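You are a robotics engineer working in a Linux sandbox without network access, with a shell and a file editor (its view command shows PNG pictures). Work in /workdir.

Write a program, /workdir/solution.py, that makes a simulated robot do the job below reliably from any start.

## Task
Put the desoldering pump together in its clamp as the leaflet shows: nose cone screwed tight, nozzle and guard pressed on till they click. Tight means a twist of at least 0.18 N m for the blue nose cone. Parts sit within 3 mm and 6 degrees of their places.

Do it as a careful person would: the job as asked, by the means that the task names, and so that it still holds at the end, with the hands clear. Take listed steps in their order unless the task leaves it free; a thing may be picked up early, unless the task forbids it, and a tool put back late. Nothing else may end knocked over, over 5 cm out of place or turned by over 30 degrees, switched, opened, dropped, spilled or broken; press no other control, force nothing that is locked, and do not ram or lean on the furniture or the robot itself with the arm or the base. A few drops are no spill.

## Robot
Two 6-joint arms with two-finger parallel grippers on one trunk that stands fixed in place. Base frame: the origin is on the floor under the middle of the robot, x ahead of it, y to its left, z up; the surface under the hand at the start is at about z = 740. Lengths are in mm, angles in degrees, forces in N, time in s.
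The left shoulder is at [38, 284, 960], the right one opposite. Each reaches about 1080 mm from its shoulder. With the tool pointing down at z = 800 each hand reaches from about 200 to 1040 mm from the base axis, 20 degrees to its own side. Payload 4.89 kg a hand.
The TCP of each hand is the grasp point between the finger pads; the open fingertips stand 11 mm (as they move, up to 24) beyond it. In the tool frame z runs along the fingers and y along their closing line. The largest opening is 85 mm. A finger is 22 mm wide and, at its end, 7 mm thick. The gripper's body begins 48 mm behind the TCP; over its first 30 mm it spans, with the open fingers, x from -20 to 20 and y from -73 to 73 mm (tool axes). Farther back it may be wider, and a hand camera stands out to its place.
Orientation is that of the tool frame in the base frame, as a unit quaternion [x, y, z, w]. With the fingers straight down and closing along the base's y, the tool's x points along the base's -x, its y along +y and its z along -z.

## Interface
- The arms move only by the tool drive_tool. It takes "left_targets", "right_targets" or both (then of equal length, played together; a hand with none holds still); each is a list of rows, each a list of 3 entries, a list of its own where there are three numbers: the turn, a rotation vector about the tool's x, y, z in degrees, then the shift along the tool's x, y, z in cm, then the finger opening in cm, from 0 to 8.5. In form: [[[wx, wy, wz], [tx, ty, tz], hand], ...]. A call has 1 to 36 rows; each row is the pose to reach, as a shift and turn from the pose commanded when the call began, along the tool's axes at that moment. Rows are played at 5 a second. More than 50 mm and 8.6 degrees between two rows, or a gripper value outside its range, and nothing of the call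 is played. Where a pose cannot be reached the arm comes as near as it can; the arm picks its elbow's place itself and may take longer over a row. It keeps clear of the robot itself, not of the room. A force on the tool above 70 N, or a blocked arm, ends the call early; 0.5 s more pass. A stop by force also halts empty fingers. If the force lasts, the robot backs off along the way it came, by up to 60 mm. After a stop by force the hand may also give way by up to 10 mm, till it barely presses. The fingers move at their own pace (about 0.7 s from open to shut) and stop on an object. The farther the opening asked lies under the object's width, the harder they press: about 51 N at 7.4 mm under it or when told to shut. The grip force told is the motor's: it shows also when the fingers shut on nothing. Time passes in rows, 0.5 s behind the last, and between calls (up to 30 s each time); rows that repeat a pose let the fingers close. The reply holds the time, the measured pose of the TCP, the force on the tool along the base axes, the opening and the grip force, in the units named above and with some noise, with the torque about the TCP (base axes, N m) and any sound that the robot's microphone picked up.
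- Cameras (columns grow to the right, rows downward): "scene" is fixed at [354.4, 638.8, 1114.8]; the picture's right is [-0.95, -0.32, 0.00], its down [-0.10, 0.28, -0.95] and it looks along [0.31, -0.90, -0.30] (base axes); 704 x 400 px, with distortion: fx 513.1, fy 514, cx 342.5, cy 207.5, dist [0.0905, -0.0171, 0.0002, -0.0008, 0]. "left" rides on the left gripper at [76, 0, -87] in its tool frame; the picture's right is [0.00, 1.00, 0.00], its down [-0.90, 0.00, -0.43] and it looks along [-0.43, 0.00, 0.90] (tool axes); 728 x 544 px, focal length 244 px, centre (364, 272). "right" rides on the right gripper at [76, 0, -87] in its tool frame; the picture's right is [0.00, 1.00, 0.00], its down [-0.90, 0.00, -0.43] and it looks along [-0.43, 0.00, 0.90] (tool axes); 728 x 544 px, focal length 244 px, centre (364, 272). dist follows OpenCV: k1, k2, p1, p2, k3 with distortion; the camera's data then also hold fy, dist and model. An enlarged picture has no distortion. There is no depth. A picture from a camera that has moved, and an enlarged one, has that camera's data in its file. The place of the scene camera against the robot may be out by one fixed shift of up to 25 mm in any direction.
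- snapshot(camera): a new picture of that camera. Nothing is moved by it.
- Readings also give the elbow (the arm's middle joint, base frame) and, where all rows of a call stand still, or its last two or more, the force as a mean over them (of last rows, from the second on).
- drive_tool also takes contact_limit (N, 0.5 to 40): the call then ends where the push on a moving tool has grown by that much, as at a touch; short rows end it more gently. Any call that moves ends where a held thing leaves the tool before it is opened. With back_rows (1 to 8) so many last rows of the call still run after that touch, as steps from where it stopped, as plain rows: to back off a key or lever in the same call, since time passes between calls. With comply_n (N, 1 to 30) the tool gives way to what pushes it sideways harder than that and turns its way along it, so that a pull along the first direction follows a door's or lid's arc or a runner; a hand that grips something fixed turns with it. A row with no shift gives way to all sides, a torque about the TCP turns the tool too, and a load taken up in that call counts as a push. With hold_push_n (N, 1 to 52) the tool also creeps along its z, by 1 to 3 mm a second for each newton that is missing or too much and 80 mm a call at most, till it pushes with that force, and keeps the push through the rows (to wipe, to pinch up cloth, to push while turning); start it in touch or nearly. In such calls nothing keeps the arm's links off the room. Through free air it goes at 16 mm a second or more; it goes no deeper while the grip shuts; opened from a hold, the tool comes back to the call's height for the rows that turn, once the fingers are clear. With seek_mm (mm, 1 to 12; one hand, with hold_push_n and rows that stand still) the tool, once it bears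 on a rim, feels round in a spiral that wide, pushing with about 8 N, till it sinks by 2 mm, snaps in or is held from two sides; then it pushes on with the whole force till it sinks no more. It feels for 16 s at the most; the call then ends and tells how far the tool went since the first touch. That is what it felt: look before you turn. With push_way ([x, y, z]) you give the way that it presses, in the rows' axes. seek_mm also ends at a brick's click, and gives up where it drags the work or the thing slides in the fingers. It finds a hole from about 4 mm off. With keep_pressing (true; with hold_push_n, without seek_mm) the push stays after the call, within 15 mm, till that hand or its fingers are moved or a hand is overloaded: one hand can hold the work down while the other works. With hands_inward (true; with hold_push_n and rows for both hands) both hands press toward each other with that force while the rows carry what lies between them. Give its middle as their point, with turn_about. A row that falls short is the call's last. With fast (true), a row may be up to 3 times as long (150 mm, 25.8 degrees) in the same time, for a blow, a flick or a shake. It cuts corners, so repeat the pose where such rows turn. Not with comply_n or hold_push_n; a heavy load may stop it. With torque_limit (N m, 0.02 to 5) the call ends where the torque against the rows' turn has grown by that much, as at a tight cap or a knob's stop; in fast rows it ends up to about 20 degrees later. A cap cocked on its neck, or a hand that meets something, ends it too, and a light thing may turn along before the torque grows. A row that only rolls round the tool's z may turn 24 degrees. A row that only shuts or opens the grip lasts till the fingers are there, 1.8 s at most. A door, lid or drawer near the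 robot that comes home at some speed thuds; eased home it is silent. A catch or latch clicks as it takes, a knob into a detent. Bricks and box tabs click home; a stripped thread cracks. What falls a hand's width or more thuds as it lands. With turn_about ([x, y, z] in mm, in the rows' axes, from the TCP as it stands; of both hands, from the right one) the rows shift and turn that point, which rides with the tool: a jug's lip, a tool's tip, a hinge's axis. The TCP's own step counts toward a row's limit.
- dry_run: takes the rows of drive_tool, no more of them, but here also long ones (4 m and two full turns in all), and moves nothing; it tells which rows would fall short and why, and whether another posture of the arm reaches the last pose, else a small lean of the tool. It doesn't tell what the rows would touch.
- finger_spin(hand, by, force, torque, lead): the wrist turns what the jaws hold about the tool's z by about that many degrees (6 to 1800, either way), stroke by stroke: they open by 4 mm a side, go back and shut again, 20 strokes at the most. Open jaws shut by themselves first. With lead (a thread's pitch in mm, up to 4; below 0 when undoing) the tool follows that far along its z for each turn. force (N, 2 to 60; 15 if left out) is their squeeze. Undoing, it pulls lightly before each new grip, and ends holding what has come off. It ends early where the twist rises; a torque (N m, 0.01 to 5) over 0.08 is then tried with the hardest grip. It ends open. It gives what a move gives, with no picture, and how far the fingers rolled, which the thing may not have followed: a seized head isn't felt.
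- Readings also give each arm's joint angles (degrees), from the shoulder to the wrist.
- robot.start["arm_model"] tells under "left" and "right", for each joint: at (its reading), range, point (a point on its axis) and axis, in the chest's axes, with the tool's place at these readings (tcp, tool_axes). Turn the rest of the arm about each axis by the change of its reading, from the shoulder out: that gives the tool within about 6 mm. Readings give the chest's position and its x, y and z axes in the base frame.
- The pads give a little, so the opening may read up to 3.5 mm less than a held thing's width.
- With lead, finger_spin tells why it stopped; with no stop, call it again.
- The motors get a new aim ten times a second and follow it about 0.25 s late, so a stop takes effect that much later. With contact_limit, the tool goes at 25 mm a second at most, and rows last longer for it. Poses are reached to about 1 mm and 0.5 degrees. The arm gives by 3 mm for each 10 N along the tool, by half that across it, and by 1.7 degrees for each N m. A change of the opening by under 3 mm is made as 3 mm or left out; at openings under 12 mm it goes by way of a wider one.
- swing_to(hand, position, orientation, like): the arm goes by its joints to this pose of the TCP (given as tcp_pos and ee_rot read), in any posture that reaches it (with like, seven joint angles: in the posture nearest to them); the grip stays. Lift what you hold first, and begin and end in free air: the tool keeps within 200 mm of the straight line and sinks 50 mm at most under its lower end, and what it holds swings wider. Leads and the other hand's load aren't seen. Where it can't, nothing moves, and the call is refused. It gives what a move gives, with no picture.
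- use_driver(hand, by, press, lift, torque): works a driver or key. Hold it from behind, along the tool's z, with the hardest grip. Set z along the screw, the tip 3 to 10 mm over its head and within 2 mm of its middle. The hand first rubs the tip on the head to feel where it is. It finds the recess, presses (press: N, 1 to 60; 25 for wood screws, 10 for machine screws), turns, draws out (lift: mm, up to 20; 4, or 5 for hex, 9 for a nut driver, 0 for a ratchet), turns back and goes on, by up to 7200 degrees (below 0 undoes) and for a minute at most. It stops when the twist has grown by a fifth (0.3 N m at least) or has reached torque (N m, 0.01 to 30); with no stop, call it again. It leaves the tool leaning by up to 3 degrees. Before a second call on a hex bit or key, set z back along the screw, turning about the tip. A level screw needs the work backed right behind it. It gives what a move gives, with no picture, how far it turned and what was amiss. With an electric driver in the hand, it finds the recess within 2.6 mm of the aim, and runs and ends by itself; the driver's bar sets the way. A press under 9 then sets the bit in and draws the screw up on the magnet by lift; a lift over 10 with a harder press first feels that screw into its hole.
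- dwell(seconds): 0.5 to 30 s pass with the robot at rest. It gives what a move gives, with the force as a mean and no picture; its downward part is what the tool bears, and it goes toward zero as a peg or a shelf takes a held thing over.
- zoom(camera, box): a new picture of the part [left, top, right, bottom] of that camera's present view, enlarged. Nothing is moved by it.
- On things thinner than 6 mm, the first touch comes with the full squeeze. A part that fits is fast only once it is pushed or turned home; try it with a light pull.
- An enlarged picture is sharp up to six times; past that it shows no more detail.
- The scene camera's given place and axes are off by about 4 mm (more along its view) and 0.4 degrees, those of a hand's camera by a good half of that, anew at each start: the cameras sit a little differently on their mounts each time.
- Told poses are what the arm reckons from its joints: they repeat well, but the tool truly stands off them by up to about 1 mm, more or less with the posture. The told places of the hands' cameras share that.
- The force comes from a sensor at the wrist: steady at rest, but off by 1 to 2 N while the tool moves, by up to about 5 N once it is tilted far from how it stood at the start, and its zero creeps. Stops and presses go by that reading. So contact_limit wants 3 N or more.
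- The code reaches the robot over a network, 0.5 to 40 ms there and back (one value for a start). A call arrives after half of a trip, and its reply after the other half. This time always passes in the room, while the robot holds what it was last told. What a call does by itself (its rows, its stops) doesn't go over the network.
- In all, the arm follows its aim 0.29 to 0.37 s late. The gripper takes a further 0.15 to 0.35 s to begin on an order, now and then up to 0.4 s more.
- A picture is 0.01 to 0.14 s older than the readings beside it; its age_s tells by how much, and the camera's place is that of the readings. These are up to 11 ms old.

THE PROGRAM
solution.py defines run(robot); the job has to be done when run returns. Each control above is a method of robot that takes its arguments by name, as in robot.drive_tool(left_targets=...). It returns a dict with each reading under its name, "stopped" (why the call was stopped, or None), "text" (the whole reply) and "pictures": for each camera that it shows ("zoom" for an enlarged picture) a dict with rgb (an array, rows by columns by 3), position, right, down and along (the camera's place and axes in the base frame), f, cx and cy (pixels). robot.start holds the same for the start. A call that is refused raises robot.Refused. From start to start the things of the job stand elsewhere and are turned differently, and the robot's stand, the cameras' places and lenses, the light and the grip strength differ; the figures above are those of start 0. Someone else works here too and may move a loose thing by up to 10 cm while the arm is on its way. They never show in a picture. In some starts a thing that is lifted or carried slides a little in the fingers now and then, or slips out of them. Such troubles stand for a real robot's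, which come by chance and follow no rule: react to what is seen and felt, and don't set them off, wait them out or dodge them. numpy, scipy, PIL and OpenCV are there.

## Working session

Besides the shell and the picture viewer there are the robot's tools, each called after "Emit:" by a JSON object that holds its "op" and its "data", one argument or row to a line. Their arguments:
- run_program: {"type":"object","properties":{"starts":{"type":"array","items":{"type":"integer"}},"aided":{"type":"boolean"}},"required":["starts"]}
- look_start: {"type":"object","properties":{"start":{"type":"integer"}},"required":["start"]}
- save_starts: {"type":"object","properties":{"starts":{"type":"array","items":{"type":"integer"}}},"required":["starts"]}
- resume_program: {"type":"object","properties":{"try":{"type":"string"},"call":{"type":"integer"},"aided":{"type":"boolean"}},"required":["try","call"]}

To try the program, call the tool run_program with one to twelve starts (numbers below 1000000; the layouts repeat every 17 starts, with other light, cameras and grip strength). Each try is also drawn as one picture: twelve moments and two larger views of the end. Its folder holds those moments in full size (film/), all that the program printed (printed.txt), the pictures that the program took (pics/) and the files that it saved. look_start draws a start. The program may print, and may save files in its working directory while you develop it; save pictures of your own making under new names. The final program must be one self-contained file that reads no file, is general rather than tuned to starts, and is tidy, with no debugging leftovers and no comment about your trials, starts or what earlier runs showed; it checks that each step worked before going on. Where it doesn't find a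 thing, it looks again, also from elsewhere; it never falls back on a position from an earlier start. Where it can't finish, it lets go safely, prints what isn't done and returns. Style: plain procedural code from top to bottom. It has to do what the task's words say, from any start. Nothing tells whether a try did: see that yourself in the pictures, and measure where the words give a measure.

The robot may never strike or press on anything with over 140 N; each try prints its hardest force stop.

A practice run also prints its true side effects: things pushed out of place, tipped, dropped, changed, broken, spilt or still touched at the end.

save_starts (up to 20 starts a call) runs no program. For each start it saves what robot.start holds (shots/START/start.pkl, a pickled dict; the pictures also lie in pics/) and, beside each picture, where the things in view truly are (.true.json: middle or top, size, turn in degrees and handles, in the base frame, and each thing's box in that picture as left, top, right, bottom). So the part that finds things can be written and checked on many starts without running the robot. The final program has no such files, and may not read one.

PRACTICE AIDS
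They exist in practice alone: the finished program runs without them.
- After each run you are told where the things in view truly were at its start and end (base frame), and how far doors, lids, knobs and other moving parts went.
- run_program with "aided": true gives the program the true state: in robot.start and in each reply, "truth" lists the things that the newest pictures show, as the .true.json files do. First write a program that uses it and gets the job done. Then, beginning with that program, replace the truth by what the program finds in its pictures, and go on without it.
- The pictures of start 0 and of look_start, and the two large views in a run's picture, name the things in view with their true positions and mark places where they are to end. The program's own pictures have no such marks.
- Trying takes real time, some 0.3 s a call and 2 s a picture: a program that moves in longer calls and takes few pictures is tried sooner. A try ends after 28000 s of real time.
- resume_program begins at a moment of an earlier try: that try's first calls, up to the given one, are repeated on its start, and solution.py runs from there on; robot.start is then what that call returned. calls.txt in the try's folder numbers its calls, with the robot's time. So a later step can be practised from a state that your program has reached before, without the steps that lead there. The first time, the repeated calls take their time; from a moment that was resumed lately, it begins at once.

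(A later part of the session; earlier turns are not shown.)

View /workdir/runs/023_start72/film.png

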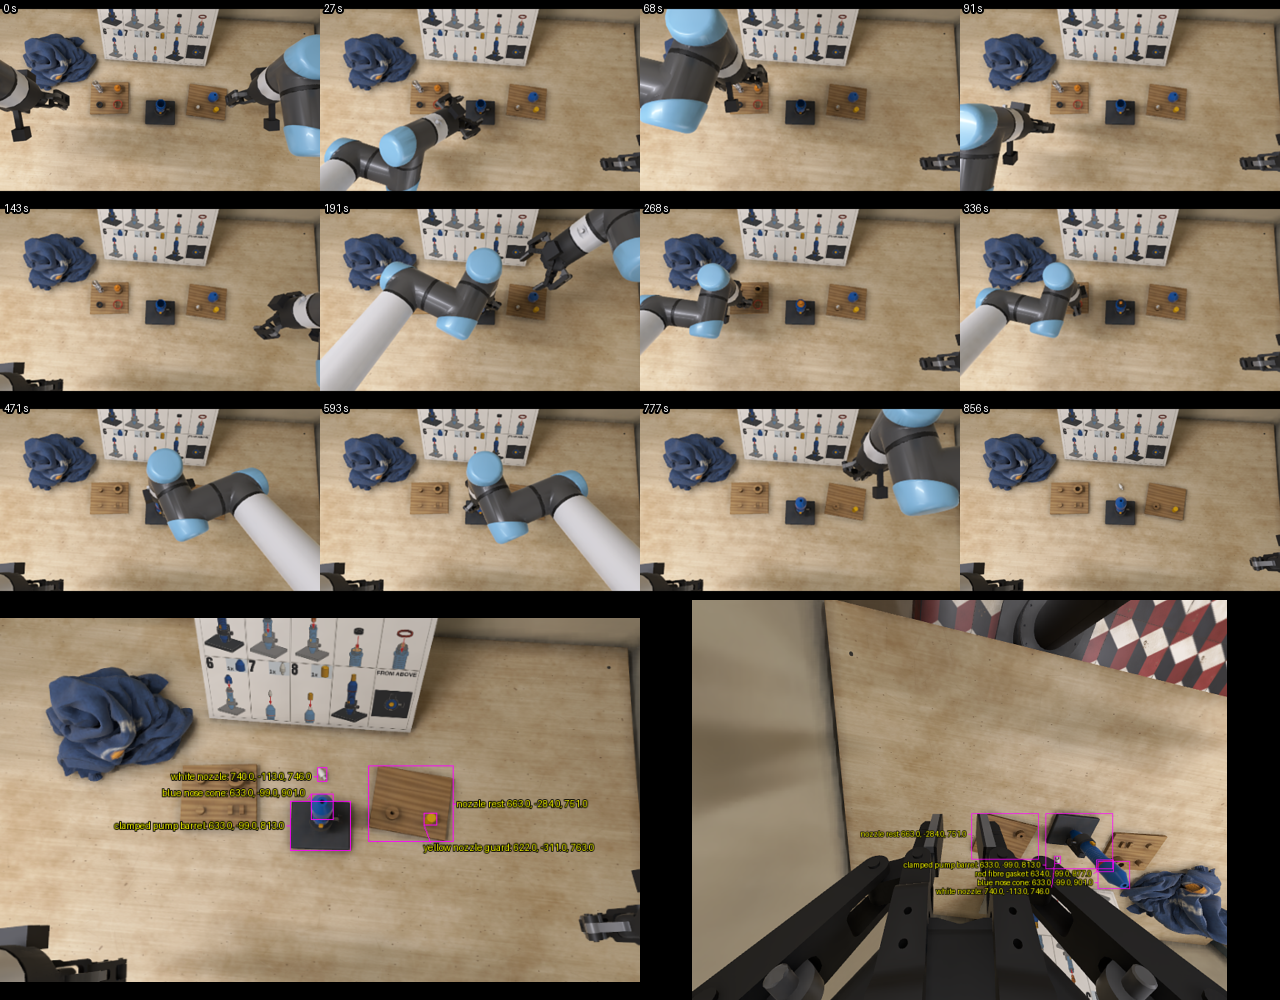

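```bash
cd /workdir && wc -l src/*.py && cat src/a_head.py src/d_move.py
```

```text
  287 src/a_head.py
  317 src/b_vision.py
  184 src/c_map.py
  317 src/d_move.py
  229 src/e_grasp.py
  371 src/f_steps.py
   86 src/z_debug.py
 1791 total
"""Put the desoldering pump together in its clamp.

The hand cameras are first calibrated on the barrel. Then each part in the leaflet's order is
found by its colour and outline, picked up, measured in the fingers above the barrel from both
hand cameras, set on, pressed or screwed home, and looked at again before the next one is fetched.

Lengths are in mm and angles in degrees. All parts are turned shapes, so a "thing" is a tuple
(name, centre of its lower end, direction of its axis). A hand's pose is (position, rotation matrix).
"""
import functools
import itertools

import cv2
import numpy as np
from scipy.spatial.distance import cdist
from scipy.spatial.transform import Rotation

UP = np.array([0.0, 0.0, 1.0])
BASE_AXES = np.eye(3)
DOWN_TOOL = np.diag([-1.0, 1.0, -1.0])
SIDE = {"left": 1, "right": -1}
OTHER = {"left": "right", "right": "left"}

# The arms: shoulder place, link lengths and the working ranges of the six moving joints.
SHOULDER = np.array([60.0, 420.0, 960.0])
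UPPER_ARM, FOREARM, ARM_OFFSET, WRIST, TOOL = 425.0, 392.0, 134.0, 100.0, 242.0
JOINT_LOW = np.array([-160, -85, 5, -55, 20, -170])
JOINT_HIGH = np.array([160, 100, 155, 260, 160, 170])
OUTWARD_GIVE = 0.033  # mm for each N by which a hand that pushes down gives way from its shoulder
WIDE_OPEN = 85.0
PAD_HALF_WIDTH = 11.0
HOUSING_RADIUS = 62.0
CAMERA_PLACE, CAMERA_TILT = np.array([76.0, 0.0, -87.0]), 25.5
PICTURE_HALF, FOCAL_LENGTH = np.array([364.0, 272.0]), 244.0

# Half sections (radius, height), anticlockwise. The barrel's heights count from its rim.
PROFILES = {
    "barrel": [(0, -135), (15, -135), (15, -17), (17.95, -17), (17.95, -12), (14.2, -12), (14.2, 0),
               (12.95, 0), (12.95, -107), (0, -107)],
    "spring": [(0, 0), (10.4, 0), (10.4, 93), (0, 93)],
    "piston": [(0, 0), (6, 0), (8.7, 4), (8.7, 18), (12.1, 18), (12.1, 30), (5, 30), (5, 45), (4, 46), (0, 46)],
    "seal": [(6.2, 0), (12, 0), (12, 9), (6.2, 9), (5.25, 8), (5.25, 1)],
    "gasket": [(15, 0), (18.4, 0), (18.4, 4), (15, 4)],
    "nose cone": [(14.6, 0), (18.4, 0), (18.4, 24.6), (8, 44), (3.9, 44), (3.2, 43), (3.2, 30), (14.6, 20)],
    "nozzle": [(0, 0), (2.4, 0), (3.15, 0.8), (3.15, 8), (6.2, 8), (6.2, 17.7), (1.8, 30), (0, 30)],
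    "guard": [(6.9, 0), (8.95, 0), (8.95, 25.5), (7.45, 27), (0, 27), (0, 24), (6.4, 24), (6.4, 0.6)],
    "wide socket": [(9.8, 0), (18.25, 0), (18.25, 20), (9.8, 20)],
    "small socket": [(4, 0), (12.5, 0), (12.5, 12), (4, 12)],
    "peg": [(0, 0), (9, 0), (9, 20), (0, 20)],
    "post": [(0, 0), (8, 0), (8, 8), (0, 8)],
    "ribs": [(0, 0), (17.5, 0), (17.5, 8), (0, 8)],
}
COLOURS = {"barrel": "blue", "spring": "wire", "piston": "orange", "seal": "black", "gasket": "red",
           "nose cone": "glossy blue", "nozzle": "white", "guard": "yellow",
           "wide socket": "board", "small socket": "board"}

# The parts in the leaflet's order. Heights on the barrel are those of the part's lower end over the rim.
#   zone, width: the stretch of the part that the pads hold, and how thick it is there
#   squeeze: how far under that width the fingers are told to close
#   floor: how far down the part the fingers may come without meeting the barrel
#   pushes: the forces with which it is pushed home while it is still held
#   base: the piece that it is centred on; entry: the height at which it reaches the top of the stack
#   aim: the height that it is lowered to; caught: it is on its way in if it gets below this; seat: its place
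PARTS = {
    "spring": {"zone": (78, 93), "width": 21.5, "squeeze": 3, "floor": 79, "pushes": (),
               "base": "barrel", "entry": 0, "aim": -77, "caught": -45, "seat": -106.5},
    "piston": {"zone": (30, 45), "width": 10.0, "squeeze": 5, "floor": 32, "pushes": (9, 16),
               "base": "barrel", "entry": 0, "aim": -29, "caught": -17, "seat": -31.0},
    "seal": {"zone": (0, 9), "width": 24.0, "squeeze": 4, "floor": -4, "pushes": (),
             "base": "piston", "entry": 17, "aim": 13, "caught": 18, "seat": -2.0},
    "gasket": {"zone": (0, 4), "width": 36.8, "squeeze": 3, "floor": -3, "pushes": (),
               "base": "barrel", "entry": 15, "aim": -11.5, "caught": -5, "seat": -12.0},
    "nose cone": {"zone": (0, 24), "width": 36.8, "squeeze": 4, "floor": 5, "pushes": (),
                  "base": "barrel", "entry": 15, "aim": -5, "caught": -0.8, "seat": -8.0},
    "nozzle": {"zone": (8, 17.7), "width": 12.4, "squeeze": 8, "floor": 9.2, "pushes": (10, 15),
               "base": "nose cone", "entry": 36, "aim": 31, "caught": 37.5, "seat": 28.0},
    "guard": {"zone": (0, 25), "width": 17.9, "squeeze": 8, "floor": 3, "pushes": (10, 16, 22),
              "base": "nose cone", "entry": 58, "aim": 36, "caught": 49, "seat": 36.5},
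}
CLICKING = ("nozzle", "guard")
PRESS_STEP = 10
THREAD_PITCH = 2.0
TIGHTENING_TORQUE, LEAST_TORQUE = 0.28, 0.23
CLAMP_PUSH = 18
LEANS = (0, 6, 12, 20, 30)
ATTEMPTS = 8

TABLE, RIM = 740.0, 887.0
CLAMP_SIZE, CLAMP_TOP = (116, 96), 752.0
CLAMP_COLUMNS = ((45, 816.0), (24, 832.0))
BOARD_SIZE, BOARD_TOP = (150, 130), 750.0
# The holders on each of the two boards: shape, place in the board's axes, the part it carries and how high.
HOLDERS = ([("wide socket", 35, 30, "piston", 2), ("peg", -35, 30, "spring", 0),
            ("post", -35, -32, "seal", 8), ("ribs", 35, -32, "gasket", 8)],
           [("small socket", -35, -32, "nozzle", 4)])

# The hands keep within this much behind and beside the barrel, clear of the walls round the table.
ROOM_BEHIND, ROOM_BESIDE = 270, 570
CLUTTER_TOP, WALL_TOP = 1010.0, 2000.0

# Maps of the table have cells of 1 mm, rows along x and columns along y.
MAP_CORNER, MAP_SIZE = np.array([300.0, -700.0]), (900, 1400)


class Setback(Exception):
    """A step did not go as planned, and is to be taken up again from what is then seen."""


# ---------------------------------------------------------------- geometry

def unit(vector):
    vector = np.asarray(vector, float)
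    return vector / (np.linalg.norm(vector, axis=-1, keepdims=True) + 1e-12)


def ramp(value, zero, one):
    return np.clip((value - zero) / (one - zero), 0, 1)


def turn(axis, degrees):
    return Rotation.from_rotvec(unit(axis) * np.radians(degrees)).as_matrix()


def level(degrees):
    return np.array([np.cos(np.radians(degrees)), np.sin(np.radians(degrees)), 0.0])


def angle(first, second):
    return np.degrees(np.arccos(np.clip(unit(first) @ unit(second), -1, 1)))


def frame(axis):
    x = unit(np.cross(axis, [0.3, 0.9, 0.1] if abs(axis[1]) < 0.8 else [1, 0, 0.1]))
    return np.column_stack([x, np.cross(axis, x), axis])


def pointing(yaw, pitch=0):
    """The tool straight down, then pitched forward and turned to the left."""
    return turn(UP, yaw) @ turn([0, 1, 0], -pitch) @ DOWN_TOOL


def make_shape(profile):
    """A turned shape: its profile, the profile's normals, a raster of it and points on its skin."""
    profile = np.array(profile, float)
    low, high, radius = profile[:, 1].min(), profile[:, 1].max(), profile[:, 0].max()
    raster = np.zeros((int((high - low) * 10) + 21, int(radius * 10) + 12), np.uint8)
    cv2.fillPoly(raster, [np.round((profile - [0, low - 1]) * 10).astype(np.int32)], 1)
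    steps = np.roll(profile, -1, 0) - profile
    section = np.vstack([start + np.linspace(0, 1, int(np.linalg.norm(step) / 0.7) + 2)[:, None] * step
                         for start, step in zip(profile, steps)])
    rings = [section[:, :1] * level(a) + section[:, 1:] * UP for a in np.arange(0, 360, 40 / radius)]
    return {"profile": profile, "normals": unit(steps[:, ::-1] * [1, -1]), "raster": raster,
            "skin": np.vstack(rings), "low": low, "high": high, "radius": radius}


SHAPES = {name: make_shape(profile) for name, profile in PROFILES.items()}


def inside(shape, points):
    raster = shape["raster"]
    column = np.minimum(np.hypot(points[..., 0], points[..., 1]) * 10 + 0.5, raster.shape[1] - 1)
    row = np.clip((points[..., 2] - shape["low"] + 1) * 10 + 0.5, 0, raster.shape[0] - 1)
    return raster[row.astype(int), column.astype(int)] > 0


def middle(thing):
    name, at, axis = thing
    return at + axis * (SHAPES[name]["high"] / 2)


def top_of(thing):
    name, at, axis = thing
    return at + axis * SHAPES[name]["high"]


def centred(name, centre, axis):
    return name, centre - axis * (SHAPES[name]["high"] / 2), axis


def skin(thing):
    name, at, axis = thing
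    return at + SHAPES[name]["skin"] @ frame(axis).T


def into_tool(pose, thing):
    return thing[0], pose[1].T @ (thing[1] - pose[0]), pose[1].T @ thing[2]


def from_tool(pose, thing):
    return thing[0], pose[0] + pose[1] @ thing[1], pose[1] @ thing[2]


# ---------------------------------------------------------------- the arm and the hand

def shoulder(hand):
    return SHOULDER * [1, SIDE[hand], 1]


def solve_arm(hand, pose):
    """Joint angles for a tool pose (elbow up), the reach left over, and the wrist's three housings."""
    position, rotation = pose
    side, z = SIDE[hand], rotation[:, 2]
    wrist = position - TOOL * z - shoulder(hand)
    swing = np.arctan2(wrist[1], wrist[0]) + side * np.arcsin(min(1, ARM_OFFSET / np.hypot(*wrist[:2])))
    out = level(np.degrees(swing))
    across = np.cross(UP, out)
    offset = unit(np.cross(z, across))
    inner = wrist - WRIST * offset
    span = np.hypot(inner @ out, inner[2])
    elbow = np.arccos(np.clip((span ** 2 - UPPER_ARM ** 2 - FOREARM ** 2) / (2 * UPPER_ARM * FOREARM), -1, 1))
    lift = np.arctan2(inner @ out, inner[2]) - np.arctan2(FOREARM * np.sin(elbow), UPPER_ARM + FOREARM * np.cos(elbow))
    bend = lift + elbow + np.arctan2(offset[2], offset @ out)
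    swivel = np.arccos(np.clip(-side * z @ across, -1, 1))
    roll = np.arctan2(side * np.cross(offset, rotation[:, 0]) @ z, -offset @ rotation[:, 0])
    housings = shoulder(hand) + np.array([wrist, inner, inner + side * ARM_OFFSET * across])
    return np.degrees([-side * swing, lift, elbow, bend, swivel, roll]), UPPER_ARM + FOREARM - span, housings


def arm_pose(hand, joints):
    """The tool's pose at these joint angles."""
    side = SIDE[hand]
    out = level(-side * joints[0])
    inward = -side * np.cross(UP, out)
    lift, elbow, bend, swivel = np.radians(joints[1:5])
    rise = bend - lift - elbow
    offset = out * np.cos(rise) + UP * np.sin(rise)
    z = (out * np.sin(rise) - UP * np.cos(rise)) * np.sin(swivel) + inward * np.cos(swivel)
    x = turn(-side * z, joints[5]) @ -offset
    links = sum(length * (out * np.sin(slant) + UP * np.cos(slant))
                for length, slant in ((UPPER_ARM, lift), (FOREARM, lift + elbow)))
    position = shoulder(hand) + links + ARM_OFFSET * inward + WRIST * offset + TOOL * z
    return position, np.column_stack([x, np.cross(z, x), z])


def reachable(hand, pose, spare=8, slack=0):
    """Whether a pose leaves some reach to spare, and keeps the joints in their ranges but for some slack."""
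    joints, reach, _ = solve_arm(hand, pose)
    return reach > spare and (joints > JOINT_LOW - slack).all() and (joints < JOINT_HIGH + slack).all()


def within_reach(hand, pose, pivot):
    """The pose, leaned toward the shoulder about a pivot as far as the arm needs it."""
    position, rotation = pose
    lean = turn(np.cross(pivot - shoulder(hand), UP), 1.5)
    for _ in range(30):
        if solve_arm(hand, (position, rotation))[1] < 14:
            position, rotation = pivot + lean @ (position - pivot), lean @ rotation
    return position, rotation


def heading(vector):
    return np.degrees(np.arctan2(vector[1], vector[0]))


def tip_depth(opening):
    """How far the fingertips stand beyond the TCP."""
    return np.sqrt(57.15 ** 2 - (opening / 2 - 6.2) ** 2) - 33.15


def hand_boxes(opening):
    """The hand as boxes (low corner, high corner) in tool axes: fingers first, then body and camera."""
    gap, tip = opening / 2, tip_depth(opening)
    finger = [((-11, gap, tip - 37), (11, gap + 7.5, tip)),
              ((-9, gap, tip - 37), (9, gap + 14, tip - 11)),
              ((-20, gap, -78), (20, min(gap + 42, 73), tip - 35))]
    mirrored = [((x0, -y1, z0), (x1, -y0, z1)) for (x0, y0, z0), (x1, y1, z1) in finger]
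    body = [((-20, -45, -78), (20, 45, -48)), ((-42, -45, -190), (42, 45, -78)), ((40, -24, -125), (100, 24, -68))]
    return np.array(finger[:2] + mirrored[:2] + finger[2:] + mirrored[2:] + body, float)


def box_points(boxes, spacing):
    points = []
    for low, high in boxes:
        axes = [np.linspace(a, b, int((b - a) / spacing) + 2) for a, b in zip(low, high)]
        grid = np.stack(np.meshgrid(*axes), -1).reshape(-1, 3)
        points.append(grid[((grid == low) | (grid == high)).any(1)])
    return np.vstack(points)


@functools.lru_cache(maxsize=None)
def finger_points(opening):
    return box_points(hand_boxes(opening)[:4], 3.5)


@functools.lru_cache(maxsize=None)
def hand_points(opening, spacing=11):
    return box_points(hand_boxes(opening), spacing)

# ---------------------------------------------------------------- moving

def hand_pose(world, hand):
    reply = world["reply"]
    return np.array(reply[hand + "_tcp_pos"], float), Rotation.from_quat(reply[hand + "_ee_rot"]).as_matrix()


def between(start, goal, share):
    twist = Rotation.from_matrix(start[1].T @ goal[1]).as_rotvec()
    return start[0] + share * (goal[0] - start[0]), start[1] @ Rotation.from_rotvec(share * twist).as_matrix()


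def turn_between(first, second):
    return np.degrees(Rotation.from_matrix(first.T @ second).magnitude())


def shifted(pose, shift):
    return pose[0] + shift, pose[1]


def backed_off(pose, distance):
    return shifted(pose, -distance * pose[1][:, 2])


def drive(world, hand, poses, **options):
    """Play a list of poses on one hand, with the opening last asked of it. Tells whether the move ran through."""
    for first in range(0, len(poses), 36):
        position, rotation = world["aim"][hand]
        batch = poses[first:first + 36]
        rows = [[Rotation.from_matrix(rotation.T @ axes).as_rotvec(degrees=True).tolist(),
                 (rotation.T @ (place - position) / 10).tolist(), world["opening"][hand] / 10] for place, axes in batch]
        world["reply"] = world["robot"].drive_tool(**{hand + "_targets": rows}, **options)
        world["clicked"] |= any(sound in str(world["reply"].get("heard")) for sound in ("snap", "click"))
        reached = hand_pose(world, hand)
        # Every move lands a little off its aim, so the reckoned aim follows the readings only in part.
        arrived = np.linalg.norm(reached[0] - batch[-1][0]) < 1.5 and turn_between(reached[1], batch[-1][1]) < 1.2
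        world["aim"][hand] = between(batch[-1], reached, 0.3) if arrived and not world["reply"]["stopped"] else reached
        if world["reply"]["stopped"]:
            return False
    return True


def line(start, goal, step):
    """Poses along a straight line, the start left out."""
    count = int(max(np.linalg.norm(goal[0] - start[0]) / step, turn_between(start[1], goal[1]) / 7)) + 1
    return [between(start, goal, share) for share in np.arange(1, count + 1) / count]


def move(world, hand, goal, step=30.0, **options):
    """Move along a straight line, and stand still for one more row."""
    return drive(world, hand, line(world["aim"][hand], goal, step) + [goal], **options)


def set_fingers(world, hand, opening):
    if opening != world["opening"][hand]:
        world["opening"][hand] = float(opening)
        drive(world, hand, [world["aim"][hand]] * 3)


def gripping(world, hand):
    reply = world["reply"]
    return reply[hand + "_gripper_force"] > 3 and reply[hand + "_opening"] > world["opening"][hand] + 0.5


def stack(world):
    """The barrel and the parts that have been put on it, as far as they show."""
    return [("barrel", world["rim"], UP)] + [(name, world["rim"] + offset, axis)
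                                             for name, offset, axis in world["mounted"].values() if name != "spring"]


def surroundings(world, name=None):
    """All turned things on the table but the named part."""
    holders = [holder for board in world["boards"] for holder in board["holders"].values()]
    return holders + [part for other, part in world["parts"].items() if other != name]


def height_map(world, things):
    heights = world["ground"].copy()
    for thing in things:
        points = skin(thing)
        np.maximum.at(heights, cells(points), points[:, 2])
    return heights


def hand_hull(hand, pose, opening, spacing):
    """Points on a hand and on its wrist."""
    ball = unit(box_points([((-1, -1, -1), (1, 1, 1))], spacing / 40)) * HOUSING_RADIUS
    housings = solve_arm(hand, pose)[2][:, None] + ball
    return np.vstack([pose[0] + hand_points(round(opening), spacing) @ pose[1].T, housings.reshape(-1, 3)])


def headroom(world, hand, pose, heights):
    """How far a hand, and what it holds, would be above the heights."""
    points = hand_hull(hand, pose, world["reply"][hand + "_opening"], 14)
    if world["held"][hand]:
        points = np.vstack([points, skin(from_tool(pose, world["held"][hand]))[::20]])
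    return (points[:, 2] - heights[cells(points)]).min()


def elbow_room(world, hand, pose):
    """How far a hand would be from the other one."""
    other = OTHER[hand]
    return cdist(hand_hull(hand, pose, WIDE_OPEN, 30), hand_hull(other, hand_pose(world, other), WIDE_OPEN, 30)).min()


def sweep(hand, start, goal):
    """Poses from one pose to another, the start left out, as the joints would take the hand there."""
    first, last = solve_arm(hand, start)[0], solve_arm(hand, goal)[0]
    poses = [arm_pose(hand, joints) for joints in np.linspace(first, last, 13)]
    count = int(12 * max(max(np.linalg.norm(a[0] - b[0]) / 35, turn_between(a[1], b[1]) / 7.5)
                         for a, b in zip(poses, poses[1:]))) + 1
    return [arm_pose(hand, joints) for joints in np.linspace(first, last, count + 1)[1:]]


def find_way(world, hand, goal):
    """Poses that lead to a goal: directly if the way is clear, else up, across and down again. None if there are none."""
    heights = np.minimum(cv2.dilate(height_map(world, surroundings(world) + stack(world)), disc(17)), CLUTTER_TOP)
    start = world["aim"][hand]
    room = min(25, elbow_room(world, hand, start) - 1)
    for cruise in (0, 880, 920, 960, 1000, 1040, 1080, 1130):
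        first, last = [within_reach(hand, shifted(end, UP * (cruise - end[0][2])), end[0]) if cruise > end[0][2] else end
                       for end in (start, goal)]
        across = sweep(hand, first, last)
        poses = line(start, first, 35) * (first is not start) + across + line(last, goal, 35) * (last is not goal)
        finely = (between(*ends, share) for ends in zip([first] + across, across) for share in np.linspace(0, 1, 5))
        if (all(end is start or reachable(hand, end, 0, 12) for end in (first, last))
                and all(headroom(world, hand, pose, heights) > 8 for pose in finely)
                and all(elbow_room(world, hand, pose) > room for pose in poses)):
            return poses + [goal]
    return None


def travel(world, hand, goal):
    """Take a hand to a pose, and the other hand out of its way if need be."""
    way, other = find_way(world, hand, goal), OTHER[hand]
    if way is None and not parked(world, other) and find_way(world, other, parking(world, other)):
        park(world, other)
        way = find_way(world, hand, goal)
    if way is None:
        raise Setback(f"no clear way for the {hand} hand")
    if not drive(world, hand, way):
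        raise Setback(f"the {hand} hand was stopped on its way: {world['reply']['stopped']}")
    if np.linalg.norm(hand_pose(world, hand)[0] - goal[0]) > 15:
        raise Setback(f"the {hand} hand fell short of its goal")


def parking(world, hand):
    return np.array([world["rim"][0] / 2 + 100, world["rim"][1] + 310 * SIDE[hand], 1070.0]), DOWN_TOOL


def parked(world, hand):
    return np.linalg.norm(hand_pose(world, hand)[0] - parking(world, hand)[0]) < 60


def park(world, hand):
    if not parked(world, hand):
        travel(world, hand, parking(world, hand))


# ---------------------------------------------------------------- looking

def look(world, hand, point, size):
    """An enlarged picture from a hand's camera, centred on a point and about size high there."""
    position, rotation = hand_pose(world, hand)
    x, y, z = turn([0, 1, 0], CAMERA_TILT) @ (rotation.T @ (point - position) - CAMERA_PLACE)
    half = np.clip(FOCAL_LENGTH * size / 2 / max(z, 1), 45.5, 270) * PICTURE_HALF / PICTURE_HALF[1]
    centre = np.clip(PICTURE_HALF + FOCAL_LENGTH * np.array([y, -x]) / max(z, 1), half, 2 * PICTURE_HALF - half)
    box = np.r_[centre - half, centre + half].astype(int).tolist()
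    picture = world["robot"].zoom(camera=hand, box=box)["pictures"]["zoom"]
    if hand not in world["white"]:
        pixels = picture["rgb"].reshape(-1, 3).astype(float)
        warm = pixels[pixels[:, 0] >= np.minimum(pixels[:, 2], np.median(pixels[:, 0]))]
        world["white"][hand] = np.median(warm[warm.sum(1) >= np.median(warm.sum(1))], 0)
    hands = [(*hand_pose(world, each), world["reply"][each + "_opening"]) for each in SIDE]
    return make_view(picture, world["white"][hand], world["fix"][hand], hands)


def facing(point, yaw, pitch, distance):
    """The pose in which a hand's camera looks straight at a point."""
    rotation = pointing(yaw, pitch)
    sight = rotation @ turn([0, 1, 0], -CAMERA_TILT)[:, 2]
    return point - distance * sight - rotation @ CAMERA_PLACE, rotation


def camera_place(pose):
    return pose[0] + pose[1] @ CAMERA_PLACE


def viewpoint(world, hand, target, marks, blockers, pitch, distance, other_eye):
    """A free pose from which a hand sees each set of marks well, and from another side than another eye does."""
    heights = cv2.dilate(height_map(world, surroundings(world) + stack(world)), disc(17))
    other, choices = OTHER[hand], []
    hands = [(*hand_pose(world, other), world["reply"][other + "_opening"])]
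    for yaw, further in itertools.product(range(-120, 121, 15), (0, 60)):
        pose = within_reach(hand, facing(target, yaw, pitch, distance + further), target)
        if reachable(hand, pose) and headroom(world, hand, pose, heights) > 25 and elbow_room(world, hand, pose) > 35:
            eye = {"at": camera_place(pose), "hands": hands}
            sight = unit(eye["at"] - target)
            path = target + np.arange(40, 250, 10)[:, None] * sight
            seen = np.prod([(~hidden(eye, points[::len(points) // 70], blockers)).mean() for points in marks])
            seen *= (path[:, 2] > world["ground"][cells(path)]).all()
            apart = 1 if other_eye is None else np.linalg.norm(np.cross(sight, unit(other_eye - target)))
            way = np.linalg.norm(pose[0] - hand_pose(world, hand)[0])
            effort = abs(yaw + 50 * SIDE[hand]) / 500 + further / 400 + way / 4000
            choices.append((2.5 * np.sqrt(seen) * apart - effort, pose))
    for _, pose in sorted(choices, key=lambda entry: -entry[0]):
        if find_way(world, hand, pose):
            return pose
    raise Setback(f"the {hand} hand has no place to look from")


def overview(world, centre):
    """A picture from each hand of the table round a place."""
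    targets = {hand: np.array([centre[0], centre[1] + 160 * SIDE[hand], TABLE]) for hand in SIDE}
    poses = {hand: within_reach(hand, (targets[hand] + [20, 0, 320], DOWN_TOOL), targets[hand]) for hand in SIDE}
    for hand in sorted(SIDE, key=lambda hand: -elbow_room(world, hand, poses[hand])):
        world["opening"][hand] = world["opening"][hand] if world["held"][hand] else WIDE_OPEN
        travel(world, hand, poses[hand])
    return [look(world, hand, targets[hand], 470) for hand in SIDE]


def outlooks(centre):
    """Places round a centre from which to look for something that is not where it should be."""
    shifts = [(0, 0), (-190, 0), (-30, 130), (-30, -130), (-260, 110), (-260, -110)]
    return [np.clip(centre[:2] + shift, (400, -250), (860, 250)) for shift in shifts]


def survey(world):
    """Find the barrel, map the table round it, and forget the parts that are no longer where they were."""
    for centre in outlooks(world["rim"]):
        views = overview(world, centre)
        score, rim = spot_barrel(views)
        if score > 0.2:
            break
    else:
        raise Setback("the barrel is not to be seen")
    if np.linalg.norm(rim[:2] - centre) > 70:
        views = overview(world, outlooks(rim)[0])
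        rim = spot_barrel(views)[1]
    things = [(name, at + rim - world["rim"], axis) for name, at, axis in stack(world)]
    rim = slide(views, things, (), (12, 12, 0))[1][0][1]
    if np.linalg.norm(rim - world["rim"]) > 5:
        world["rim"] = rim
    world["views"], world["boards"] = views, find_boards(views, world["boards"])
    world["ground"], world["bare"] = map_ground(views, world["rim"], world["boards"])
    for name, part in list(world["parts"].items()):
        showing = [view for view in views if in_picture(view, project(view, middle(part)))]
        scores = [slide([view], [part], surroundings(world, name), (4, 4, 0))[0] for view in showing]
        if scores and max(scores) < 0.3 and name != "spring":
            del world["parts"][name]


def calibrate(world, hand):
    """Find a hand camera's error from pictures of the barrel, taken from several sides."""
    side, rim, views = SIDE[hand], world["rim"], []
    park(world, OTHER[hand])
    poses = [(rim + shift, pointing(yaw)) for shift, yaw in
             (((-40, 60 * side, 130), 0), ((0, 0, 60), 80 * side), ((50, 50 * side, 50), 0), ((-10, 0, 60), 0),
              ((0, 0, 60), -80 * side))]
    poses += [backed_off((rim, pointing(yaw, 45)), 70) for yaw in (-55 * side, 10 * side)]
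    for pose in poses:
        travel(world, hand, within_reach(hand, pose, rim))
        views.append(look(world, hand, rim - UP * 8, 70))
        if slide(views[-1:], stack(world), (), 10)[0] < 0.3:
            raise Setback("the barrel is not where it was")
    fix, rim = fit_camera(views, rim)
    if sorted(support([view], [("barrel", rim, UP)], ()) for view in views)[1] < 0.35:
        raise Setback(f"the {hand} camera's pictures of the barrel do not agree")
    world["fix"][hand], world["rim"] = world["fix"][hand] + fix, np.r_[rim[:2], RIM]


def settled(world, part):
    """A part as it rests on its holder or on the ground, and whether either is near enough to bear it."""
    name, at, axis = part
    if min(angle(axis, UP), angle(axis, -UP)) < 6:
        part = name, at, axis = centred(name, middle(part), UP * np.sign(axis[2]))
    for board in world["boards"]:
        if name in board["rests"] and axis[2] == 1 and np.linalg.norm((at - board["rests"][name]) * [1, 1, 0.8]) < 7:
            return (name, np.r_[at[:2], board["rests"][name][2]], axis), True
    points = skin(part)
    gap = (points[:, 2] - cv2.erode(world["ground"], disc(5))[cells(points)]).min()
    return ((name, at - UP * gap, axis), True) if abs(gap) < 6 else (part, False)


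def inspect(world, name, guesses):
    """Look at a part from two sides and note how it lies. Tells whether it is there."""
    target = np.mean([middle(guess) for guess in guesses], 0)
    hand = "left" if target[1] > world["rim"][1] else "right"
    blockers, views = surroundings(world, name) + stack(world), []
    park(world, OTHER[hand])
    for _ in range(2):
        other_eye = views[0]["at"] if views else None
        travel(world, hand, viewpoint(world, hand, target, [skin(guesses[0])], blockers, 10, 350, other_eye))
        views.append(look(world, hand, target, 150 if name == "spring" else 100))
    part, share = best_fit(views, guesses, blockers, (15, 15, 12), 15)
    showing, whole = [sum(outline(view, part, hiding)[3].sum() for view in views) for hiding in (blockers, ())]
    if share < 0.4 or showing < 0.35 * whole:
        return False
    world["parts"][name] = settled(world, part)[0]
    return True


def find_part(world, name, widely):
    """Seek a part in the latest survey and, if asked, from other places too. Tells whether it was found."""
    on_peg = [[(name, board["rests"][name], UP)] for board in world["boards"] if name == "spring" and name in board["rests"]]
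    if any(inspect(world, name, guesses) for guesses in on_peg):
        return True
    tried = []
    for centre in [None] + (outlooks(world["rim"])[1:] if widely else []):
        views = world["views"] if centre is None else overview(world, centre)
        for guesses in spot_part(views, name, world["rim"], world["ground"])[:3 if widely else 1]:
            if all(np.linalg.norm(guesses[-1][1] - place) > 15 for place in tried):
                tried.append(guesses[-1][1])
                if inspect(world, name, guesses):
                    return True
    return False
```

```bash
cd /workdir && cat src/e_grasp.py
```

```text
# ---------------------------------------------------------------- picking up and putting down

def holds_along(zone, width, rotation, floor):
    """Places of the TCP (in a part's own axes) at which the pads hold a line of points, and how well they do."""
    across, deep = np.meshgrid(np.arange(-12, 12.1, 1.5), (1.1, 2.3, 3.6, 5.2, 7, 9, 12, 16))
    centres = np.column_stack([across.ravel(), 0 * across.ravel(), tip_depth(width) - deep.ravel()])
    places = zone.mean(0) - centres @ rotation.T
    local = (zone - places[:, None]) @ rotation
    within = np.minimum(PAD_HALF_WIDTH - abs(local[..., 0]), tip_depth(width) - local[..., 2])
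    quality = np.minimum(ramp(within, 0, 3.5).sum(1) / min(len(zone), 28), 1) - abs(centres[:, 0]) / 150
    fingers = places[:, None] + finger_points(width) @ rotation.T
    fouls = ((fingers[..., 2] < floor) & (np.hypot(fingers[..., 0], fingers[..., 1]) < 28)).any(1)
    usable = (quality > 0.25) & ~fouls
    return places[usable], quality[usable]


@functools.lru_cache(maxsize=None)
def holds(name, to_fit):
    """Ways to hold a part: the tool's axes and TCP places in the part's own axes, the width held, and their costs.

    To fit it, the fingers must stay clear of the barrel. Just to lay it elsewhere, any hold will do.
    """
    part, high = PARTS[name], SHAPES[name]["high"]
    zone, width = (part["zone"], part["width"])
    if not to_fit and name in ("spring", "piston"):
        zone, width = {"spring": ((35, 58), width), "piston": ((18, 30), 24.2)}[name]
    spine, families = np.arange(zone[0] + 0.25, zone[1], 0.5)[:, None] * UP, []
    for pitch in (0, 8, 16, 30, 45, 60, 70, 80, 90, -15, -30, -45, -60, -75, -90) if to_fit else range(-165, 181, 15):
        places, quality = holds_along(spine, width, pointing(0, pitch), part["floor"] if to_fit else -np.inf)
        families.append((pointing(0, pitch), places, width, abs(pitch) / 60 * to_fit + 3 * (1 - quality)))
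    if not to_fit and high < 60:
        by_ends = np.array([[0.0, 0, 1], [1, 0, 0], [0, 1, 0]])
        end_face = UP * high / 2 + np.linspace(-2, 2, 9)[:, None] * level(0)
        places, quality = holds_along(end_face, high, by_ends, -np.inf)
        families.append((by_ends, places, high, 0.5 + 3 * (1 - quality)))
    return [family for family in families if len(family[1])]


def placed(axes, origin, hold):
    """The hand's pose for a hold, when the part has these axes and this origin."""
    return origin + axes @ hold[0], axes @ hold[1]


def barrel_turns(world, hand, hold, low, high):
    """Turns about the barrel at which a hold can go from high to low (heights over the rim), each with a cost."""
    heights = cv2.dilate(height_map(world, surroundings(world)), disc(21))
    natural, turns = heading(world["rim"] - shoulder(hand)), {}
    for yaw in range(-180, 180, 6):
        poses = [placed(turn(UP, yaw), world["rim"] + UP * height, hold) for height in (low, high)]
        if all(reachable(hand, pose, 10) for pose in poses):
            points = hand_hull(hand, poses[0], 45, 14)
            if (points[:, 2] - heights[cells(points)]).min() > 10:
                turns[yaw] = abs((yaw - natural + 180) % 360 - 180)
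    return {yaw: cost + 25 * sum((yaw + off + 180) % 360 - 180 not in turns for off in (-12, -6, 6, 12))
            for yaw, cost in turns.items()}


def free_spot(world, part):
    """The nearest place to a part with bare table all round it."""
    free = world["bare"] & (height_map(world, surroundings(world, part[0])) == TABLE)
    room = cv2.distanceTransform(free.astype(np.uint8), cv2.DIST_L2, 5)
    places = map_points(TABLE)
    cost = np.linalg.norm(places - middle(part), axis=2) + 10 * np.maximum(0, 60 - room)
    cost += 2 * np.maximum(0, places[..., 0] - 760)
    return places[np.unravel_index(cost.argmin(), cost.shape)]


def laying_pose(world, hand, name, hold, spot):
    """The pose in which a hold lays its part on the table so that it can be taken well, or None."""
    heights = cv2.dilate(height_map(world, surroundings(world, name) + stack(world)), disc(13))
    away, choices = heading(spot - shoulder(hand)), []
    lying = [(level(away + off), abs(off) / 90) for off in range(-90, 91, 30)]
    for axis, cost in {"seal": [(UP, 0), (-UP, 0)], "gasket": [(UP, 0), (-UP, 0)]}.get(name, lying):
        part = centred(name, spot, axis)
        origin = part[1] + UP * (TABLE - skin(part)[:, 2].min())
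        for spin in range(0, 360, 15):
            pose = placed(frame(axis) @ turn(UP, spin), origin, hold)
            lean = angle(pose[1][:, 2], -UP)
            if lean < 50 and reachable(hand, pose) and reachable(hand, shifted(pose, UP * 50)):
                points = hand_hull(hand, pose, world["opening"][hand], 14)
                if (points[:, 2] - heights[cells(points)]).min() > -1.5:
                    choices.append((cost + lean / 10 + abs(solve_arm(hand, pose)[0][5]) / 180, pose))
    return min(choices, key=lambda entry: entry[0])[1] if choices else None


def grasp_options(world, part, to_fit):
    """Grasps of a part at which the hand touches nothing else, each as a dict with its cost."""
    name, at, axis = part
    heights = height_map(world, surroundings(world, name) + stack(world))
    sunk, near = cv2.erode(heights, disc(3)), np.dstack([cv2.dilate(heights, disc(size)) for size in (3, 7, 11)])
    wide, options = cv2.dilate(heights, disc(11)), []
    across = unit(np.cross(axis, UP)) if abs(axis[2]) < 0.99 else frame(axis)[:, 1]
    for (rotation, places, width, costs), spin in itertools.product(holds(name, to_fit), range(0, 360, 15)):
        axes = np.column_stack([np.cross(across, axis), across, axis]) @ turn(UP, spin)
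        tool, points = axes @ rotation, at + places @ axes.T
        lean = angle(tool[:, 2], -UP)
        hands = [hand for hand in SIDE if lean < 50 and abs(tool[2, 1]) < 0.4
                 and all(reachable(hand, shifted((points[0], tool), shift), 12) for shift in (UP * 45, -45 * tool[:, 2], 0))]
        if not hands:
            continue
        shut = points[:, None] + finger_points(width) @ tool.T
        clear = (shut[..., 2] > sunk[cells(shut)] + 0.6).all(1)
        for gap, gap_cost in ((7, 0), (4, 0.4), (2, 1.2)):
            fingers = points[:, None] + finger_points(width + 2 * gap) @ tool.T
            margins = (fingers[..., 2:] > near[cells(fingers)] + 0.6).all(1).sum(1) * clear
            totals = costs + np.array([np.inf, 2, 0.6, 0])[margins] + gap_cost + lean / 20 + 3 * abs(tool[2, 1])
            best = totals.argmin()
            for hand in hands if totals[best] < np.inf else ():
                pose = points[best], tool
                hull = hand_hull(hand, pose, width + 2 * gap, 14)
                hull = hull[(hull - pose[0]) @ tool[:, 2] < tip_depth(width) - 38]
                swept = np.vstack([hull - back * tool[:, 2] for back in (0, 15, 30, 45)])
                if (swept[:, 2] > wide[cells(swept)] + 2).all():
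                    effort = (abs(solve_arm(hand, pose)[0][5]) / 200 + 0.6 * (SIDE[hand] * (at - world["rim"])[1] < 0)
                              + 0.8 * (np.linalg.norm(hand_pose(world, hand)[0] - pose[0]) > 80
                                       or turn_between(hand_pose(world, hand)[1], tool) > 10))
                    options.append({"cost": totals[best] + effort, "hand": hand, "pose": pose, "to_fit": to_fit,
                                    "hold": (places[best], rotation), "width": width, "opening": width + 2 * gap})
    return sorted(options, key=lambda option: option["cost"])


def plan_grasp(world, part):
    """The best grasp with which a part can be fitted or, failing that, laid down in a better way."""
    name, failed = part[0], set()
    for option in grasp_options(world, part, True):
        key = option["hand"], option["hold"][1].tobytes()
        if key not in failed:
            if len(barrel_turns(world, option["hand"], option["hold"], PARTS[name]["aim"], PARTS[name]["entry"] + 22)) > 3:
                return option
            failed.add(key)
    spot = free_spot(world, part)
    for option in grasp_options(world, part, False)[:40]:
        if laying_pose(world, option["hand"], name, option["hold"], spot):
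            return option
    raise Setback(f"there is no room to take hold of the {name}")


def look_closely(world, hand, name):
    """Measure a part, and the holders next to it, from just in front of it."""
    part = world["parts"].pop(name)
    view = look(world, hand, middle(part), 120 if name == "spring" else 85)
    resting = settled(world, part)[1]
    blockers = surroundings(world) + stack(world)
    upright = abs(part[2][2]) == 1
    found, share = best_fit([view], [part], blockers, (6, 6, 0 if resting else 3), 0 if upright else 5)
    if share < 0.33:
        raise Setback(f"the {name} is not where it was")
    # One view from above does not show well where the ends of a standing spring are.
    part = part if name == "spring" and upright else found
    for board in world["boards"]:
        for key, holder in board["holders"].items():
            if holder[0] in COLOURS and 10 < np.linalg.norm((middle(part) - holder[1])[:2]) < 50:
                refit, share = best_fit([view], [holder], [part], (4, 4, 0), 0)
                board["holders"][key] = refit if share > 0.4 else holder
    world["parts"][name] = settled(world, part)[0]


def comes_loose(world, hand):
    """Lift what the fingers hold by a little, and go back if it pulls something else along."""
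    start = world["aim"][hand]
    if move(world, hand, shifted(start, UP * 7), 1.5, contact_limit=7):
        return True
    move(world, hand, start, 1.5)
    return False


def pick_up(world, name):
    """Take a part off the table. Gives the grasp that was used."""
    grasp = plan_grasp(world, world["parts"][name])
    for _ in range(3):
        hand, ready = grasp["hand"], backed_off(grasp["pose"], 45)
        park(world, OTHER[hand])
        world["opening"][hand] = max(grasp["opening"], 50.0)
        travel(world, hand, ready)
        look_closely(world, hand, name)
        grasp = plan_grasp(world, world["parts"][name])
        if grasp["hand"] == hand and turn_between(ready[1], grasp["pose"][1]) < 20:
            break
    else:
        raise Setback(f"no steady plan for taking the {name}")
    part = world["parts"].pop(name)
    world["opening"][hand] = grasp["opening"]
    move(world, hand, backed_off(grasp["pose"], 35), 5)
    move(world, hand, grasp["pose"], 3, contact_limit=6)
    if np.linalg.norm(hand_pose(world, hand)[0] - grasp["pose"][0]) < 3.5:
        set_fingers(world, hand, grasp["width"] - (PARTS[name]["squeeze"] if grasp["to_fit"] else 3))
        if gripping(world, hand) and -4 < world["reply"][hand + "_opening"] - grasp["width"] < 2.5:
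            _, at, axis = into_tool(hand_pose(world, hand), part)
            midplane = [1, abs(axis[1]) > 0.5, 1]
            if comes_loose(world, hand):
                world["held"][hand] = name, at * midplane, unit(axis * midplane)
                move(world, hand, shifted(world["aim"][hand], UP * 38), 8)
                return grasp
        set_fingers(world, hand, grasp["opening"])
    move(world, hand, backed_off(grasp["pose"], 45), 10)
    raise Setback(f"the fingers did not get hold of the {name}")


def let_go(world, hand, gap):
    """Open the fingers by a gap on each side and draw the hand back."""
    set_fingers(world, hand, min(WIDE_OPEN, round(world["reply"][hand + "_opening"] + 2 * gap)))
    world["held"][hand] = None
    pose = backed_off(hand_pose(world, hand), 45)
    move(world, hand, within_reach(hand, pose, pose[0]), 8)


def hold_of(held):
    """The hold (TCP and tool axes, in the part's own axes) that goes with a part as it sits in the fingers."""
    _, at, axis = held
    across = np.array([0.0, 1.0, 0.0]) if abs(axis[1]) < 0.7 else np.array([1.0, 0.0, 0.0])
    across = unit(across - (across @ axis) * axis)
    rotation = np.array([np.cross(across, axis), across, axis])
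    return -rotation @ at, rotation


def lay_down(world, hand):
    """Put the held part gently on a free spot of the table."""
    held = world["held"][hand]
    spot = free_spot(world, from_tool(hand_pose(world, hand), held))
    pose = laying_pose(world, hand, held[0], hold_of(held), spot)
    if pose is None:
        pose = spot, hand_pose(world, hand)[1]
        pose = shifted(pose, UP * (TABLE - skin(from_tool(pose, held))[:, 2].min()))
    park(world, OTHER[hand])
    travel(world, hand, shifted(pose, UP * 35))
    move(world, hand, shifted(pose, UP * 8), 5, contact_limit=5)
    move(world, hand, shifted(pose, -UP * 3), 1.2, contact_limit=4)
    let_go(world, hand, 6)
```

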